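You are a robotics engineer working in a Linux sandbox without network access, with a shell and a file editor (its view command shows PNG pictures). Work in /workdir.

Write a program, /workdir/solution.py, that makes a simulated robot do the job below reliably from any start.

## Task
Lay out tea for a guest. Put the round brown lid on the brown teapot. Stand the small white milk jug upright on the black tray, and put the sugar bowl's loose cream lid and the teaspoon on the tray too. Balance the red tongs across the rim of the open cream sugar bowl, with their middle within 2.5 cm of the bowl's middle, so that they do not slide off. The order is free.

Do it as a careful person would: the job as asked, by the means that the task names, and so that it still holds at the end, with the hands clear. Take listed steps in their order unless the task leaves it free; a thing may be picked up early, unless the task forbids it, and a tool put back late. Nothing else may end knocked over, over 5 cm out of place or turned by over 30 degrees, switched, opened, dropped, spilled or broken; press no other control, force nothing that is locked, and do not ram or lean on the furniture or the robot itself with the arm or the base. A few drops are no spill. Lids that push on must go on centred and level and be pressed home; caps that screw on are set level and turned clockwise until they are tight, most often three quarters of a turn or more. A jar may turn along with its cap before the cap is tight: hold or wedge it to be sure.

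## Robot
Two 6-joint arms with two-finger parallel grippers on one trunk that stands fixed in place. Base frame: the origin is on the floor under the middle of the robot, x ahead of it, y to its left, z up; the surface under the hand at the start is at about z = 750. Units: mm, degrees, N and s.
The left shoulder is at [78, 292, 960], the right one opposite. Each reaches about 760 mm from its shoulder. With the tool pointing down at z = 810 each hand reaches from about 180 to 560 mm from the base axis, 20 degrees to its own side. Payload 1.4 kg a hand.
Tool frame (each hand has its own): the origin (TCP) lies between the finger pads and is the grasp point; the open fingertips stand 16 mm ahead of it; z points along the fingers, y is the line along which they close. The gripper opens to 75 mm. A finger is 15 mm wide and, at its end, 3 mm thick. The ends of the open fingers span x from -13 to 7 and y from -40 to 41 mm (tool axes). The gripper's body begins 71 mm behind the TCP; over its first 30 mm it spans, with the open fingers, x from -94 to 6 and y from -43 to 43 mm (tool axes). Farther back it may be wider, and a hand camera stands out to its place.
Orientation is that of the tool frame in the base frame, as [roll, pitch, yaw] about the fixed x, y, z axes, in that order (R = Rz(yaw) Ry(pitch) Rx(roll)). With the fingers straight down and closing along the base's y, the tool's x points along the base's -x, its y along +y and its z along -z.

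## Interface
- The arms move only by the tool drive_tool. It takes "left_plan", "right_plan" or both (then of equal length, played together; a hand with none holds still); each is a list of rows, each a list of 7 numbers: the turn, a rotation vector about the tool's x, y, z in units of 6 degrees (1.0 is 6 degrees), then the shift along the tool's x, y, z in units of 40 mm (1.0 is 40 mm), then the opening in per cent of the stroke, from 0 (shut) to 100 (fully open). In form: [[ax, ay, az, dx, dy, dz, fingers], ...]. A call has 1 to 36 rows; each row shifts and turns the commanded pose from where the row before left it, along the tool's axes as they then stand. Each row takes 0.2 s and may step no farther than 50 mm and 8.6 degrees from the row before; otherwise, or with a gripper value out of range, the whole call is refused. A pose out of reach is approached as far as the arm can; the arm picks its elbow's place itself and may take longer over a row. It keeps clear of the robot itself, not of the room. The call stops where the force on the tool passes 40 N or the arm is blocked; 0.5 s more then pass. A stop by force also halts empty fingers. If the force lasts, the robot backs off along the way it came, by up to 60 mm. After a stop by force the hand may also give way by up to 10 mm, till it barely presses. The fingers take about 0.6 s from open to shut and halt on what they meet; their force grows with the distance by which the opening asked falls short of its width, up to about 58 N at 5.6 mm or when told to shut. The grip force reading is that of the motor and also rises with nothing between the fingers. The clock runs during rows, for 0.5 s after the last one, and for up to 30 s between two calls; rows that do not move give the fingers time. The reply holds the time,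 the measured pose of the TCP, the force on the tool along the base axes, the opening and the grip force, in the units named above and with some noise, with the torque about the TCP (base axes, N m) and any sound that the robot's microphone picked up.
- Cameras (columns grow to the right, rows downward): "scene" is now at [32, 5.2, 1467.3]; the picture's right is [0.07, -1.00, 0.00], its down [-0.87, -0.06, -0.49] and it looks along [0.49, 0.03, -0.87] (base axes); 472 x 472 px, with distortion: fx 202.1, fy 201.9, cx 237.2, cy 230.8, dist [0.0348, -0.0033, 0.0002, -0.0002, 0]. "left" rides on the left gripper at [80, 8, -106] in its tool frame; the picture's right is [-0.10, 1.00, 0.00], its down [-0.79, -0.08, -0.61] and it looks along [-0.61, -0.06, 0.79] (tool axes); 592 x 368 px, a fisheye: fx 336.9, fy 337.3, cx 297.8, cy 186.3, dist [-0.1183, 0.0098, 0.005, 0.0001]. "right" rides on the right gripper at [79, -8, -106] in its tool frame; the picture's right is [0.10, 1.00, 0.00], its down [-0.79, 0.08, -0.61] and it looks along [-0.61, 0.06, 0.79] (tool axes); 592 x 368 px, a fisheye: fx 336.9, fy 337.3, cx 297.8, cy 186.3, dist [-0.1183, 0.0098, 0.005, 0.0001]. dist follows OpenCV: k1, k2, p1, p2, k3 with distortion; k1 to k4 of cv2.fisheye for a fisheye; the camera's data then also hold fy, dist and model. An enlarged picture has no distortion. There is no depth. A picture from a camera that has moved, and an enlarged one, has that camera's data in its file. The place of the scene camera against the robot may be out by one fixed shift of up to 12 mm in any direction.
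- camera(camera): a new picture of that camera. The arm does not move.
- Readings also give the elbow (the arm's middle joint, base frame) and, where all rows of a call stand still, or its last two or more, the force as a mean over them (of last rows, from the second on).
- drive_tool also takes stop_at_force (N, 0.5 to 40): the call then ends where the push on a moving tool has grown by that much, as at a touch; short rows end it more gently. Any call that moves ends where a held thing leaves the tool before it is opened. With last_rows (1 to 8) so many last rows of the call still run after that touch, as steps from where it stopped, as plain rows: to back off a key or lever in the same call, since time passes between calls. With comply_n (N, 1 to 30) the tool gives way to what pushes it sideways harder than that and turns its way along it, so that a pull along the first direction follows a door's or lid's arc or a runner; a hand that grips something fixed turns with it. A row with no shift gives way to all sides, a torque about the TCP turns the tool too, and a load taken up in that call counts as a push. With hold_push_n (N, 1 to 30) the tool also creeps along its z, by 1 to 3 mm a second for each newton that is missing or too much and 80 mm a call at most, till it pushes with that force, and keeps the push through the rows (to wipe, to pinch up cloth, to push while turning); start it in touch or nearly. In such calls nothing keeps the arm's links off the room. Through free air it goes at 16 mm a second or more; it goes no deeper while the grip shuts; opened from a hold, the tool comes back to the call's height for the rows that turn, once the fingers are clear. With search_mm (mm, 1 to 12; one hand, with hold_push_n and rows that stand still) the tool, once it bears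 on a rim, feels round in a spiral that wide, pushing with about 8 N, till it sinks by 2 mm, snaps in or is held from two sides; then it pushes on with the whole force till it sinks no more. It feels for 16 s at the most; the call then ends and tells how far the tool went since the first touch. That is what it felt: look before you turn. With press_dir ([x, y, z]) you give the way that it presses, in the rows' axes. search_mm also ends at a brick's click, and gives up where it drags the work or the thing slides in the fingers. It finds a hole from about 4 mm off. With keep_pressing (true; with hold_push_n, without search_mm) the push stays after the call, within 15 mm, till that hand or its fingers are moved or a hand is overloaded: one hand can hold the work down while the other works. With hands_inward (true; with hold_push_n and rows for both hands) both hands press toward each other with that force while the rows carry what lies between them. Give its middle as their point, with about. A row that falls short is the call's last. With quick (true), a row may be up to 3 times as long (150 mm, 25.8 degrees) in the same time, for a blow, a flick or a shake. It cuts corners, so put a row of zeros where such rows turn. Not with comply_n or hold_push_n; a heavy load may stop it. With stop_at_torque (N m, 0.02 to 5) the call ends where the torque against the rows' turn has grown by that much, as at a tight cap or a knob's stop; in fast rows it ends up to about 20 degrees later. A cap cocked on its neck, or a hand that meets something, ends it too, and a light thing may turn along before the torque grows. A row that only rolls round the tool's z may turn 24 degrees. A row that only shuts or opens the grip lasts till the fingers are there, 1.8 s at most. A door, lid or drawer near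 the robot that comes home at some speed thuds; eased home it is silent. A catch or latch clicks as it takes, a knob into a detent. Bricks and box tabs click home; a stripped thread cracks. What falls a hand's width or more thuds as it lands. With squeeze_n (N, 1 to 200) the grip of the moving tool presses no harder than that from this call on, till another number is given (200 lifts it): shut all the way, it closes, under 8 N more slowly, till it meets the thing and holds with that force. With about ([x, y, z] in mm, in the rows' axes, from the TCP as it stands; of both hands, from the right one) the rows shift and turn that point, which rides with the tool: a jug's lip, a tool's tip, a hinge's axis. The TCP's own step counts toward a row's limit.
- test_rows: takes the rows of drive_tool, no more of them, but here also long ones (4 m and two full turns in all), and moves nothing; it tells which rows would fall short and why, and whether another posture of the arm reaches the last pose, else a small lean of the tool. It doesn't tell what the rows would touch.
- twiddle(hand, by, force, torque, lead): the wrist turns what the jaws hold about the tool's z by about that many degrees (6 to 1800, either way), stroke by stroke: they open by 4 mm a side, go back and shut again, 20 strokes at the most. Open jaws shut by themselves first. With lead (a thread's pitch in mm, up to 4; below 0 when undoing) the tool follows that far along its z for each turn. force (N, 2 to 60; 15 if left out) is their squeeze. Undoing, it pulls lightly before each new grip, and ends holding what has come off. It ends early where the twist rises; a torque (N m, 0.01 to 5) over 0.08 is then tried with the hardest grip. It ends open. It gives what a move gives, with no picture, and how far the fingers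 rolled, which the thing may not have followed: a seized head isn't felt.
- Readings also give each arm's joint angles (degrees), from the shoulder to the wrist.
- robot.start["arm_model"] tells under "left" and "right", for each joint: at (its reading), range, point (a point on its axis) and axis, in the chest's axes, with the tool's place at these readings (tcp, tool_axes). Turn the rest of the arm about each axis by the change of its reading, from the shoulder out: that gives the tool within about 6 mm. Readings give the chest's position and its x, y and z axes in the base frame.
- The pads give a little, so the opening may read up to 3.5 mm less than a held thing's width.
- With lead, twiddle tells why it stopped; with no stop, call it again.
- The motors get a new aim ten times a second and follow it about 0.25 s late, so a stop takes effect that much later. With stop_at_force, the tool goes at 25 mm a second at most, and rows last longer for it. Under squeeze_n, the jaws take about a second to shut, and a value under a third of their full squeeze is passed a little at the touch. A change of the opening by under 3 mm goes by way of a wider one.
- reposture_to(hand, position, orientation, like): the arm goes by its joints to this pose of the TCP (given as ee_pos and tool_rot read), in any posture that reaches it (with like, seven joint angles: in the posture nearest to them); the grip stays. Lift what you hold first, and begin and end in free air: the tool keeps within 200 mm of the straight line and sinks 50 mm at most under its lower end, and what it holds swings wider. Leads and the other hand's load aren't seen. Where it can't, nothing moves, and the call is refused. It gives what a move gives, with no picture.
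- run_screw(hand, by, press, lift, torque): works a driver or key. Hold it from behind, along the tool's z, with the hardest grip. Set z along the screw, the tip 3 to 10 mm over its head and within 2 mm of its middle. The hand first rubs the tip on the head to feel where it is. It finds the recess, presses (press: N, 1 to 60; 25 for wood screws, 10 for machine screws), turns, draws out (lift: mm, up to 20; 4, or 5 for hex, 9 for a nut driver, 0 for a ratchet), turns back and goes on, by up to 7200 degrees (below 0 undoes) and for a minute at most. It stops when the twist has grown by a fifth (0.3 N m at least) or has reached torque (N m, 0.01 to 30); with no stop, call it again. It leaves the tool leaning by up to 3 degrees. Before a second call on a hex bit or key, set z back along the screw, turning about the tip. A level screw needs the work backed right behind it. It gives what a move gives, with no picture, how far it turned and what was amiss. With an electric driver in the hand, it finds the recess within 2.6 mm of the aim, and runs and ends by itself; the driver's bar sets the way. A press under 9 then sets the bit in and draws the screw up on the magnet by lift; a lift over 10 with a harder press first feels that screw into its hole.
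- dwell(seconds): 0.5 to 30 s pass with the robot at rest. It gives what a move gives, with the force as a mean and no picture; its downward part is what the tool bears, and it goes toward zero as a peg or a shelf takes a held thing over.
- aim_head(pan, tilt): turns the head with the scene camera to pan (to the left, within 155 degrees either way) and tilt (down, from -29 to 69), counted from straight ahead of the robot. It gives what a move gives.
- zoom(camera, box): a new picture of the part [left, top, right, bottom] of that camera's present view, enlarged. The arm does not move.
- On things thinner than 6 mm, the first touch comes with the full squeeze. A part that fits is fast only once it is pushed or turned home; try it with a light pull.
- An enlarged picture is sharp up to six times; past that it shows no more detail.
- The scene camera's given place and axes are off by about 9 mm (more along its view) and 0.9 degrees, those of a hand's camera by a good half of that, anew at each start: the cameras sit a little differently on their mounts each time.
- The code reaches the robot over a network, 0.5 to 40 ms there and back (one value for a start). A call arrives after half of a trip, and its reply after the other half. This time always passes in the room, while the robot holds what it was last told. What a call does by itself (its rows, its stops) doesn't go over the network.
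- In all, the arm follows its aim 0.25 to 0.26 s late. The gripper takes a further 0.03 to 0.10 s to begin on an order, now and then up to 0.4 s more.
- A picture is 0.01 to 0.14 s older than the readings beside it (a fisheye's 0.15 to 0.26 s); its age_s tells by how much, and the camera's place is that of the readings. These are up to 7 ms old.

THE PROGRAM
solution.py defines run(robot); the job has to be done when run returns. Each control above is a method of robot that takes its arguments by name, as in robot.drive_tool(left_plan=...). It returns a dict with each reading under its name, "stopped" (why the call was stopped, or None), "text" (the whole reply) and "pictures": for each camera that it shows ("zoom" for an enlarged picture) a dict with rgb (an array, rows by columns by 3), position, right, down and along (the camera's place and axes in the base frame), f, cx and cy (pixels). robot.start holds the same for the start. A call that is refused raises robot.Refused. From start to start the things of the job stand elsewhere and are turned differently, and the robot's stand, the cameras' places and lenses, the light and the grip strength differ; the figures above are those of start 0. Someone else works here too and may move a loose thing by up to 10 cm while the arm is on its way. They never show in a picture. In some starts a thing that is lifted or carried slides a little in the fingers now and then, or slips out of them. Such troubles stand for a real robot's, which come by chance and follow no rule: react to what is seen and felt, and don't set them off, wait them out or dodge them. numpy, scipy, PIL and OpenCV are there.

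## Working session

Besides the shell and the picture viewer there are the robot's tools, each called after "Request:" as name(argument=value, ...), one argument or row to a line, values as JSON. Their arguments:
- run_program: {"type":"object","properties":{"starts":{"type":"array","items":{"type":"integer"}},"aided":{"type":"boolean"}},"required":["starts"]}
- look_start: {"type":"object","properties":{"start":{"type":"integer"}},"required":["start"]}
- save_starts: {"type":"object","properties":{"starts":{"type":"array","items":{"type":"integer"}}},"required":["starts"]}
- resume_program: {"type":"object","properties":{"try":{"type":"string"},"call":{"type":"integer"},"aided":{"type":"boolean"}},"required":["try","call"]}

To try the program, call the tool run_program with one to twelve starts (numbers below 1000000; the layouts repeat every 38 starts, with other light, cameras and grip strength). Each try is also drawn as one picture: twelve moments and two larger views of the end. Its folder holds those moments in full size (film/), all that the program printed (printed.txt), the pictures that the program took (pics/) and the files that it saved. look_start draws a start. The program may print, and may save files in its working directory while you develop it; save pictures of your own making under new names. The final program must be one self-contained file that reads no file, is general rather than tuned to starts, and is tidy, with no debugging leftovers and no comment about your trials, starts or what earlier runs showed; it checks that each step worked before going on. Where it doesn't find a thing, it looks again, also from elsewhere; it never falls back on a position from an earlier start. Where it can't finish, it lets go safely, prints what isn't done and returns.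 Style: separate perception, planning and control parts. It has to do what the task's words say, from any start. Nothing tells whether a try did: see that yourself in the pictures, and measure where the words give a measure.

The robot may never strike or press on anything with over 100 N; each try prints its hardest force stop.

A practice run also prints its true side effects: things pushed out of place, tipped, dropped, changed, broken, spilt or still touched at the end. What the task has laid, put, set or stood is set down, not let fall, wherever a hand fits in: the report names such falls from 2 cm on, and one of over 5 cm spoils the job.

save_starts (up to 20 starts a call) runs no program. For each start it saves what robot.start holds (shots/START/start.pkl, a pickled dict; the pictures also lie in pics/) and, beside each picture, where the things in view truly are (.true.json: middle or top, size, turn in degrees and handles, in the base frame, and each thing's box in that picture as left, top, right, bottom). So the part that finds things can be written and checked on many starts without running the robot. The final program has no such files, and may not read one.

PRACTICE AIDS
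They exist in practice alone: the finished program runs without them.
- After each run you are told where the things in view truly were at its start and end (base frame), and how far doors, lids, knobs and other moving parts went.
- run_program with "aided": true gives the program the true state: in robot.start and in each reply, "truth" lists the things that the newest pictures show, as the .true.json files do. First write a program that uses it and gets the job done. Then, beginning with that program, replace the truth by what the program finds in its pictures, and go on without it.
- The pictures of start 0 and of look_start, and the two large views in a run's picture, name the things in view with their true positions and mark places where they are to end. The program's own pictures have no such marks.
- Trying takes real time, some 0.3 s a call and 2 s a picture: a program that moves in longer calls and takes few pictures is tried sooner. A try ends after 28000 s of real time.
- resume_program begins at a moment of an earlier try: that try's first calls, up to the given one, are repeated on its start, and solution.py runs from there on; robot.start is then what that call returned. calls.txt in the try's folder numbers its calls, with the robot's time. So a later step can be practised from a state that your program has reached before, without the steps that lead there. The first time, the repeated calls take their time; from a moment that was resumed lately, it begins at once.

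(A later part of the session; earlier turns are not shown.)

```bash
cd /workdir && cat parts/b_view.py parts/d_stencil.py parts/e_hand.py parts/f_calib.py
```

```text
# ======================================================================================
# Perception
# ======================================================================================

class View:
    """A picture with its camera: projects points, casts rays and holds derived images."""

    def __init__(self, picture):
        self.rgb = np.asarray(picture['rgb'], np.float32)
        u, _, v = np.linalg.svd(np.c_[picture['right'], picture['down'], picture['along']])
        self.pose = Pose(vec(*picture['position']), u @ v)
        self.focal = vec(picture['f'], picture.get('fy', picture['f']))
        self.centre = vec(picture['cx'], picture['cy'])
        self.dist = picture.get('dist')
        self.fisheye = picture.get('model') == 'fisheye'
        self.valid = np.ones(self.rgb.shape[:2], bool)
        self.layers = {}

    def seen_from(self, pose):
        """The same picture, taken to be seen from another camera pose."""
        other = copy.copy(self)
        other.pose = pose
        return other

    def project(self, points):
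        q = self.pose.local(points)
        x, y, z, k = q[..., 0], q[..., 1], q[..., 2], self.dist
        if self.fisheye:
            r = np.hypot(x, y)
            t = np.minimum(np.arctan2(r, z), 1.6)
            scale = t * (1 + k[0] * t**2 + k[1] * t**4 + k[2] * t**6 + k[3] * t**8) / np.maximum(r, 1e-9)
            u, v = x * scale, y * scale
        else:
            u, v = x / np.maximum(z, 1.0), y / np.maximum(z, 1.0)
            if k is not None:
                r2 = np.minimum(u * u + v * v, 5.0)
                scale = 1 + k[0] * r2 + k[1] * r2**2 + k[4] * r2**3
                u, v = (u * scale + 2 * k[2] * u * v + k[3] * (r2 + 2 * u * u),
                        v * scale + k[2] * (r2 + 2 * v * v) + 2 * k[3] * u * v)
        return np.stack([u, v], -1) * self.focal + self.centre

    def rays(self, pixels):
        n, k = (np.atleast_2d(pixels) - self.centre) / self.focal, self.dist
        if self.fisheye:
            r = np.linalg.norm(n, axis=1)
            t = r.copy()
            for _ in range(20):
                t = r / (1 + k[0] * t**2 + k[1] * t**4 + k[2] * t**6 + k[3] * t**8)
            d = np.c_[n * (np.sin(t) / np.maximum(r, 1e-9))[:, None], np.cos(t)]
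        else:
            if k is not None:
                n = cv2.undistortPoints(n[:, None], np.eye(3), np.array(k))[:, 0]
            d = np.c_[n, np.ones(len(n))]
        return d / np.linalg.norm(d, axis=1)[:, None] @ self.pose.R.T

    def at_height(self, pixels, z):
        d = self.rays(pixels)
        return self.pose.p + d * ((z - self.pose.p[2]) / d[:, 2])[:, None]

    def shows(self, pixels, border=1):
        height, width = self.valid.shape
        u, v = pixels[..., 0], pixels[..., 1]
        inside = (u >= border) & (u <= width - 1 - border) & (v >= border) & (v <= height - 1 - border)
        return inside & self.valid[np.clip(v, 0, height - 1).astype(int), np.clip(u, 0, width - 1).astype(int)]

    def layer(self, name):
        """One colour feature as an image, on a log scale on which the desk is about zero."""
        if name not in self.layers:
            self.layers[name] = np.ascontiguousarray(LAYERS[name](self), np.float32)
        return self.layers[name]

    def values(self, name, points):
        """A layer's values at 3D points; NaN where they are out of view."""
        pixels = self.project(points)
        return np.where(self.shows(pixels), sample(self.layer(name), pixels), np.nan)

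    def without(self, layer):
        """The same view with the places where a layer is high marked as not valid."""
        other = copy.copy(self)
        other.valid = self.valid & (cv2.dilate(self.layer(layer), np.ones((7, 7))) < 0.5)
        return other


def sample(image, pixels):
    grid = np.clip(pixels, -9, 9999).astype(np.float32).reshape(-1, pixels.shape[-2], 2)
    found = cv2.remap(image, grid[..., 0], grid[..., 1], cv2.INTER_LINEAR, borderMode=cv2.BORDER_REPLICATE)
    return found.reshape(pixels.shape[:-1] + image.shape[2:])


def blur(image, sigma):
    return cv2.GaussianBlur(image, (0, 0), sigma)


def log_colour(view):
    """Log colour relative to the desk, which is the commonest of the brighter colours."""
    pixels = view.rgb[view.valid][::7]
    desk = np.median(pixels[pixels.sum(1) >= np.percentile(pixels.sum(1), 45)], 0)
    return np.log((blur(view.rgb, 0.8) / desk + 0.07) / 1.07)


def glints(view):
    """Where a small highlight on something dark is near."""
    light, patch = view.layer('light'), cv2.getStructuringElement(cv2.MORPH_ELLIPSE, (13, 13))
    ground = cv2.morphologyEx(light, cv2.MORPH_OPEN, patch)
    return cv2.dilate(ramp(light - ground, 0.4, 0.9) * ramp(light, -0.6, -0.1) * ramp(ground, -0.4, -0.7), patch)


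def edge_directions(view, faint):
    """Edges as (cos, sin) of twice their normal's angle, at most of unit length; `faint` ones get half that."""
    dy, dx = np.gradient(view.layer('colour'), axis=(0, 1))
    dx, dy = (np.dstack([d / 1.7, 1.15 * (d - d.mean(2, keepdims=True))]) for d in (dx, dy))
    xx, yy, xy = (blur((a * b).sum(2), 1.0) for a, b in ((dx, dx), (dy, dy), (dx, dy)))
    return np.dstack([xx - yy, 2 * xy]) / (xx + yy + faint**2)[..., None] * view.valid[..., None]


LAYERS = {
    'colour': log_colour,
    'light': lambda v: np.log(np.exp(v.layer('colour')).mean(2)),
    'dark': lambda v: -v.layer('light'),
    'red': lambda v: v.layer('colour')[..., 0] - v.layer('colour')[..., 1],
    'blue': lambda v: v.layer('colour')[..., 2] - v.layer('colour')[..., 0],
    'brown': lambda v: ramp(v.layer('red'), 0.15, 0.3) * ramp(v.layer('blue'), -0.25, -0.45),
    'scarlet': lambda v: ramp(v.layer('red'), 0.6, 1.1),
    'black': lambda v: ramp(v.layer('light'), -0.8, -1.4),
    'china': lambda v: ramp(v.layer('blue'), 0.03, 0.15) + 0.5 * ramp(v.layer('light'), 0.0, 0.3),
    'edges': lambda v: edge_directions(v, 0.02),
    'bold edges': lambda v: edge_directions(v, 0.08),
    'glint': glints,
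}


def ramp(x, zero, one):
    return np.clip((x - zero) / (one - zero), 0.0, 1.0)


def plan_view(views, eye, x_range, y_range, step=1.0, z=DESK):
    """Redraw views that share one eye as if it looked straight down; a pixel is `step` mm at height z."""
    xs, ys = np.arange(x_range[1], x_range[0], -step), np.arange(y_range[1], y_range[0], -step)
    grid = np.stack(np.broadcast_arrays(xs[:, None], ys[None, :], z), -1)
    total, weight = np.zeros(grid.shape, np.float32), np.zeros(grid.shape[:2], np.float32)
    for view in views:
        pixels = view.project(grid)
        size = vec(*view.rgb.shape[1::-1])
        inward = np.minimum(pixels, size - pixels).min(-1)
        w = view.shows(pixels) * np.clip(inward / 20, 0.01, 1) * (view.focal[0] / 200) ** 4
        total += w[..., None] * sample(view.rgb, pixels)
        weight += w
    plan = View(dict(rgb=total / np.maximum(weight, 1e-9)[..., None], position=eye,
                     right=[0, -1, 0], down=[-1, 0, 0], along=[0, 0, -1], f=(eye[2] - z) / step,
                     cx=(ys[0] - eye[1]) / step, cy=(xs[0] - eye[0]) / step))
    plan.valid = weight > 0
    return plan


def match_exposure(tile, overview):
    """Scale an enlarged picture's colours to those of the whole picture."""
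    height, width = tile.rgb.shape[:2]
    pixels = np.stack(np.meshgrid(np.arange(4.0, width, 8), np.arange(4.0, height, 8)), -1)
    there = overview.project(tile.pose.p + 1000 * tile.rays(pixels.reshape(-1, 2))).reshape(pixels.shape)
    own = sample(blur(tile.rgb, 3), pixels).reshape(-1, 3)
    other = sample(overview.rgb, there).reshape(-1, 3)
    good = (np.minimum(own, other).min(1) > 25) & (np.maximum(own, other).max(1) < 240)
    if good.sum() > 50:
        tile.rgb = tile.rgb * np.median(other[good] / own[good], 0)


# ---- Other things are found by stencils: points that lie on them and points that lie beside them ----

def line(a, b, count):
    return np.linspace(vec(*a), vec(*b), count)


def oval(x, along, across, z, count):
    return vec(x, 0, z) + heading(np.arange(count) * 360.0 / count) * [along, across, 0]


def both_sides(points):
    return np.r_[points, points * [1, -1, 1]]


def sides(weight, points):
    """An outline along a line of points and its mirror image."""
    return weight, both_sides(points), both_sides(unit(np.cross(UP, np.gradient(points, axis=0))))


def frame(half_x, half_y, z):
    side = np.r_[line((-half_x, half_y, z), (half_x, half_y, z), 24), line((half_x, 0, z), (half_x, half_y, z), 8),
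                 line((-half_x, 0, z), (-half_x, half_y, z), 8)]
    return both_sides(side)


@dataclass(frozen=True, eq=False)
class Stencil:
    """Groups of (layer, weight, points) and outlines as (weight, points, normals), in the thing's frame."""
    groups: tuple
    outlines: tuple = ()

    def terms(self, view, pose):
        """(layer, points, weights) for a thing at a pose; its score is the sum of their weighted means."""
        return ([(layer, pose.apply(points), np.full((len(points), 1), weight)) for layer, weight, points in self.groups]
                + [('bold edges', pose.apply(points), weight * edge_weights(view, pose, points, normals))
                   for weight, points, normals in self.outlines])

    def score(self, view, places, yaws):
        """Scores for every place (n, 3) and yaw (m,), as an (m, n) array."""
        middle = places.mean(0)
        return np.stack([sum(weighted_mean(view, view.layer(layer), points + (places - middle)[:, None], weights)
                             for layer, points, weights in self.terms(view, standing(*middle, yaw))) for yaw in yaws])

    def refine(self, view, guess, reach, swing, rounds=3):
        """The best pose and its score within `reach` mm and `swing` degrees of a guess."""
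        place, yaw, score = guess.p, bearing(guess.R[:, 0]), 0.0
        for _ in range(rounds):
            steps = np.linspace(-reach, reach, 2 * int(np.clip(reach / 2, 3, 12)) + 1)
            places = place + np.stack(np.meshgrid(steps, steps, [0.0]), -1).reshape(-1, 3)
            yaws = yaw + np.linspace(-swing, swing, 2 * int(np.clip(swing / 2.5, 2, 8)) + 1)
            scores = self.score(view, places, yaws)
            i, j = np.unravel_index(scores.argmax(), scores.shape)
            place, yaw, score = places[j], yaws[i], scores[i, j]
            reach, swing = steps[1] - steps[0], yaws[1] - yaws[0]
        return standing(*place, yaw), score

    def search(self, plan, z, yaws, shrink=2, count=3):
        """The best few (pose, score) anywhere in a plan view, best first."""
        middle = vec(*plan.pose.p[:2], z)
        half, images, maps = 250 // shrink if shrink > 2 else 120 // shrink, {}, []
        for layer in {term[0] for term in self.terms(plan, standing(*middle))}:
            image = np.atleast_3d(plan.layer(layer)) * plan.valid[..., None]
            images[layer] = [blur(channel, 0.8 * shrink)[::shrink, ::shrink].copy() for channel in cv2.split(image)]
        for yaw in yaws:
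            kernels = {layer: np.zeros((2 * half + 1, 2 * half + 1, len(images[layer])), np.float32) for layer in images}
            for layer, points, weights in self.terms(plan, standing(*middle, yaw)):
                offsets = np.round((plan.project(points) - plan.project(middle)) / shrink).astype(int) + half
                np.add.at(kernels[layer], (offsets[:, 1], offsets[:, 0]), weights / len(points))
            maps.append(sum(cv2.filter2D(image, -1, kernel, borderType=cv2.BORDER_CONSTANT)
                            for layer in images for image, kernel in zip(images[layer], cv2.split(kernels[layer]))))
        found = []
        for pixel in peaks(np.max(maps, 0), count, 14 // shrink + 5):
            yaw = yaws[np.argmax([m[int(pixel[1]), int(pixel[0])] for m in maps])]
            found.append(self.refine(plan, standing(*plan.at_height(pixel * shrink, z)[0], yaw), 14, 5))
        return sorted(found, key=lambda item: -item[1])


TRAY_HALF = vec(161, 112)
TRAY_FLOOR = DESK + 5
TONGS_RED = np.r_[both_sides(np.r_[line((-62, 7, 17), (18, 16, 17), 20), line((56, 21, 17), (78, 22, 17), 8)]),
                  line((-88, 0, 17), (-68, 0, 17), 6)]
SPOON_HANDLE = np.r_[line((-66, 4.8, 3), (-40, 4, 5), 7), line((-36, 3.9, 5), (18, 2.2, 10), 12)]
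SPOON_BOWL = oval(46, 23, 14, 11, 28)[1:13]
STENCILS = {
    TONGS: Stencil((('scarlet', 1.0, TONGS_RED),
                    ('scarlet', -0.5, np.r_[both_sides(np.r_[line((-62, 19, 17), (18, 28, 17), 10),
                                                             line((30, 18, 17), (42, 19, 17), 4),
                                                             line((92, 16, 17), (92, 28, 17), 3)]),
                                            line((0, 0, 17), (80, 0, 17), 10), line((-102, -4, 17), (-102, 4, 17), 3)]))),
    SPOON: Stencil((('glint', 0.2, oval(46, 5, 3, 5, 6)), ('scarlet', -1.5, oval(46, 12, 7, 5, 12))),
                   (sides(0.5, SPOON_HANDLE), sides(0.5, SPOON_BOWL), sides(-0.2, line((-96, 4, 2), (-78, 4, 2), 5)))),
    TRAY: Stencil((('black', 0.5, frame(*TRAY_HALF - 4, 14)), ('black', 0.5, frame(*TRAY_HALF - 14, 10)),
                   ('black', -0.4, frame(*TRAY_HALF + 5, 14)), ('black', -0.3, frame(*TRAY_HALF + 16, 10)))),
}
POT_HANDLE = np.array([(64, 0, 82), (78, 0, 83), (91, 0, 77), (99, 0, 64), (99, 0, 50), (90, 0, 37), (76, 0, 29)], float)
POT_SPOUT = line((-66, 0, 44), (-103, 0, 89), 7)
JUG_HANDLE = np.array([(38, 0, 84), (48, 0, 86), (58, 0, 83), (67, 0, 74), (71, 0, 62), (68, 0, 50), (58, 0, 39)], float)
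JUG_SPOUT = both_sides(line((-37.5, 1, 98.5), (-32, 8.5, 98.5), 5))


def yaw_of_teapot(plan, place):
    yaws = np.arange(0.0, 360.0, 3.0)
    stencil = Stencil((('brown', 1.0, POT_HANDLE), ('brown', 1.0, POT_SPOUT),
                       ('brown', -0.4, both_sides(np.r_[POT_HANDLE[2:5], POT_SPOUT[3:]] + [0, 20, 0]))))
    return yaws[stencil.score(plan, place[None], yaws).argmax()]


def yaw_of_jug(plan, place):
    yaws = np.arange(0.0, 360.0, 3.0)
    stencil = Stencil((('china', 0.2, JUG_HANDLE), ('china', -0.15, both_sides(JUG_HANDLE + [0, 13, 0])),
                       ('light', 1.0, JUG_SPOUT), ('light', -1.0, line((-29, -5, 98.5), (-29, 5, 98.5), 5))),
                      (sides(0.6, line((-37, 2, 99), (-27, 14, 99), 7)), sides(-0.6, line((-29.5, 1, 99), (-29, 6, 99), 3))))
    return yaws[stencil.score(plan, place[None], yaws).argmax()]


# ---- The gripper in its own camera ----

FULL_GAP = 75.0
PAD = vec(0, 0, 10)
FINGER_APEXES = np.array([(5.7, -39.3, 16.0), (5.7, 39.3, 16.0)])
# Sections of a finger: z, least and greatest x, and thickness.
FINGER = np.array([(16, -6, 6.5, 3), (0, -21, 6.5, 7.5), (-20, -40, 6.5, 13), (-40, -68, 6.5, 19), (-62, -94, 7, 26)], float)


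def finger_points(gap, sign):
    """Points along the edges of one finger, in tool axes."""
    z = np.r_[16:-63:-6.0]
    low, high, thick = (np.interp(-z, -FINGER[:, 0], FINGER[:, i]) for i in (1, 2, 3))
    return np.concatenate([np.c_[x, sign * (gap / 2 + y + 0 * z), z] for x in (low, high) for y in (0, thick)])


def hide_gripper(view, mount, gap):
    """Mark the fingers, the gripper's body and the lens's dark corners as not valid in a hand view."""
    own = view.seen_from(mount)
    height, width = view.valid.shape
    mask = np.zeros((height, width), np.uint8)
    body = np.concatenate([line((x, -70, -62), (x, 70, -62), 9) for x in (7, -94)])
    for part in (finger_points(gap, -1), finger_points(gap, 1), body):
        cv2.fillConvexPoly(mask, cv2.convexHull(np.round(own.project(part)).astype(np.int32)), 1)
    u, v = np.meshgrid(np.arange(width), np.arange(height))
    view.valid = (cv2.dilate(mask, np.ones((7, 7))) == 0) & (np.hypot(u - view.centre[0], v - view.centre[1]) < 315)


def find_mount(views, mount):
    """The camera's place in tool axes, from where the open fingertips show in several of its pictures."""
    brightest = np.max([view.rgb.mean(2) for view in views], 0)
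    own = views[0].seen_from(mount)
    across, offsets = [], []
    for apex in FINGER_APEXES:
        corner = own.project(apex) - 36
        grid = corner + np.stack(np.meshgrid(np.arange(0, 72, 0.25), np.arange(0, 84, 0.25)), -1)
        patch = sample(brightest, grid)
        dark = patch < (np.percentile(patch, 4) + np.percentile(patch, 70)) / 2
        labels = cv2.connectedComponents(dark.astype(np.uint8))[1]
        finger = labels == np.argmax(np.bincount(labels[-1][dark[-1]], minlength=2))
        top = np.argmax(finger.any(1))
        ray = own.rays(vec(grid[top:top + 4][finger[top:top + 4]][:, 0].mean(), grid[top, 0, 1]))[0]
        across.append(np.eye(3) - np.outer(ray, ray))
        offsets.append(across[-1] @ apex)
    place = np.linalg.lstsq(np.concatenate(across), np.concatenate(offsets), rcond=None)[0]
    miss = np.linalg.norm(np.concatenate(across) @ place - np.concatenate(offsets))
    return Pose(place, mount.R) if miss < 2.0 and np.linalg.norm(place - mount.p) < 28 else None


# ======================================================================================
# Calibration
# ======================================================================================

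# An arm's errors: six joint zeros, sag at shoulder, elbow and wrist, and the camera's turn on its mount.
ARM_MEAN = vec(0, 0, 0, 0, 0, 0, 0.25, 0.1, 0.5, -0.25, -0.3, 0)
ARM_SPREAD = vec(0.9, 1.1, 1.5, 2.2, 1.3, 3.2, 0.2, 0.2, 0.35, 0.5, 0.4, 0.3)
HEAD_SPREAD = vec(12, 12, 15, 1, 1, 1)
PLAY = 0.25


@dataclass
class ArmModel:
    """Maps the motors' reading of a hand's pose to where the hand truly is, and back."""
    hand: str
    mount: Pose = None
    errors: np.ndarray = field(default_factory=ARM_MEAN.copy)

    def true(self, reading):
        joints = joints_for(self.hand, reading.p, reading.R)[0]
        levers = np.sin(np.radians(np.cumsum(joints[1:4]))) * [UPPER_ARM, FOREARM[0], 150]
        sag = self.errors[6:9] * np.cumsum(levers[::-1])[::-1] / [400, 300, 100]
        return pose_at(self.hand, joints + self.errors[:6] + np.r_[0, sag, 0, 0])

    def reading_for(self, true):
        reading = true
        for _ in range(5):
            reached = self.true(reading)
            reading = Pose(reading.p + true.p - reached.p, true.R @ reached.R.T @ reading.R)
        return reading

    def camera(self, reading):
        tips, R = FINGER_APEXES.mean(0), turn(self.errors[9:])
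        return self.true(reading) @ Pose(tips - R @ tips, R) @ self.mount


@dataclass
class Look:
    """A hand camera's picture with the hand's reading."""
    hand: str
    reading: Pose
    view: View


def corrected(pose, errors):
    return Pose(pose.p + errors[:3], turn(errors[3:]) @ pose.R)


def rough_turn(looks, arm, things):
    """The turn of a hand camera, in its own axes, that brings most expected rims onto rims in its pictures."""
    reach, steps = 90, np.arange(-11, 11.1, 0.7)
    turns = np.stack(np.meshgrid(steps, steps, np.arange(-8, 8.1, 2)), -1).reshape(-1, 3)
    matrices = Rotation.from_rotvec(turns, degrees=True).as_matrix()
    score = -0.002 * (turns**2).sum(1)
    for look in looks:
        view = look.view.seen_from(arm.camera(look.reading))
        for name, pose in things.items():
            centre = rim_centre(name, pose)
            if np.abs(view.project(centre) - view.centre).max() < 330 and np.linalg.norm(centre - view.pose.p) < 560:
                votes = cv2.dilate(np.maximum(rim_votes(view, name, pose, reach) - 0.3, 0), np.ones((15, 15)))
                shifts = view.project(view.pose.apply(view.pose.local(centre) @ matrices)) - view.project(centre)
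                score = score + sample(np.pad(blur(votes, 3), 1), shifts + reach + 1)
    return turns[score.argmax()]


def sight_near(view, name, guess, reach, rise=20.0, lean=0.0):
    """Find a round thing within `reach` pixels of where it is expected; None if it isn't in view."""
    centre = rim_centre(name, guess)
    if view.shows(outline(view, RIMS[name][0], guess)[0]).mean() < 0.3:
        return None
    shift = peaks(rim_votes(view, name, guess, reach), 1, 1)[0] - reach
    there = view.pose.p + view.rays(view.project(centre) + shift)[0] * np.linalg.norm(centre - view.pose.p)
    return fit_round(view, name, guess.shifted(there - centre), rise, lean)


def miss_in_sigmas(expected, measured, focal):
    """Differences between two points in a camera's axes, scaled by how well a rim's centre is measured."""
    distance = np.linalg.norm(measured)
    along = (expected - measured) @ measured / distance
    return np.r_[(expected - measured - along * measured / distance) * focal / distance / 0.7, along / distance / 0.015]


class Calibration:
    """Corrects the head camera and both arms, so that all cameras agree on where the round things stand."""

    def __init__(self, plan, names):
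        self.head = np.zeros(6)
        self.arms = {hand: ArmModel(hand) for hand in HANDS}
        self.plan_pose = plan.pose
        self.landmarks = {name: plan.pose.local(rim_centre(name, pose)) for name, pose in names.items()}
        self.matches = []

    def things(self, head):
        camera, found = corrected(self.plan_pose, head), {}
        for name, seen in self.landmarks.items():
            ray = camera.R @ seen
            x, y, _ = camera.p + ray * (DESK + RIMS[name][0].height - camera.p[2]) / ray[2]
            found[name] = standing(x, y)
        return found

    def match(self, looks, turns, reach):
        self.matches = []
        for index, look in enumerate(looks):
            camera = self.arms[look.hand].camera(look.reading)
            view = look.view.seen_from(Pose(camera.p, camera.R @ turn(turns[look.hand])))
            for name, pose in self.things(self.head).items():
                near = np.linalg.norm(pose.p - camera.p) < 600
                seen = near and sight_near(view, name, pose, reach, lean=0.5 if reach < 15 else 4.0)
                if seen and seen.support > 0.5:
                    self.matches.append((index, name, view.pose.local(rim_centre(name, seen.pose))))

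    def adjust(self, looks):
        """Least squares over all errors; each look may also have a little play of its own."""
        def unpack(x):
            arms = {hand: replace(self.arms[hand], errors=ARM_MEAN + ARM_SPREAD * part)
                    for hand, part in zip(HANDS, np.split(x[6:6 + 2 * len(ARM_MEAN)], 2))}
            return x[:6] * HEAD_SPREAD, arms, x[6 + 2 * len(ARM_MEAN):].reshape(-1, 3) * PLAY

        def misses(x):
            head, arms, play = unpack(x)
            things = self.things(head)
            cameras = [corrected(arms[look.hand].camera(look.reading), np.r_[0, 0, 0, own])
                       for look, own in zip(looks, play)]
            return np.array([miss_in_sigmas(cameras[i].local(rim_centre(name, things[name])), seen,
                                            looks[i].view.focal[0]) for i, name, seen in self.matches]).reshape(-1, 4)

        x = np.zeros(6 + 2 * len(ARM_MEAN) + 3 * len(looks))
        for tolerance in (1000, 30, 10, 4, 3, 3):
            miss = misses(x)
            slope = np.stack([(misses(x + 0.01 * e) - miss).ravel() / 0.01 for e in np.eye(len(x))], 1)
            weight = np.repeat(1 / (1 + (miss**2).sum(1) / tolerance**2), 4)
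            x -= np.linalg.solve(slope.T * weight @ slope + np.eye(len(x)), slope.T @ (weight * miss.ravel()) + x)
        self.head, self.arms, _ = unpack(x)
        return np.linalg.norm(misses(x), axis=1)

    def solve(self, looks):
        """Returns, for each hand, how many rims in its looks agree with the result."""
        turns = {hand: rough_turn([look for look in looks if look.hand == hand], arm, self.things(self.head))
                 for hand, arm in self.arms.items()}
        for reach in (22, 12, 5):
            self.match(looks, turns, reach)
            misses = self.adjust(looks)
            turns = dict.fromkeys(HANDS, np.zeros(3))
        agreed = [looks[match[0]].hand for match, miss in zip(self.matches, misses) if miss < 4]
        return {hand: agreed.count(hand) for hand in HANDS}
```

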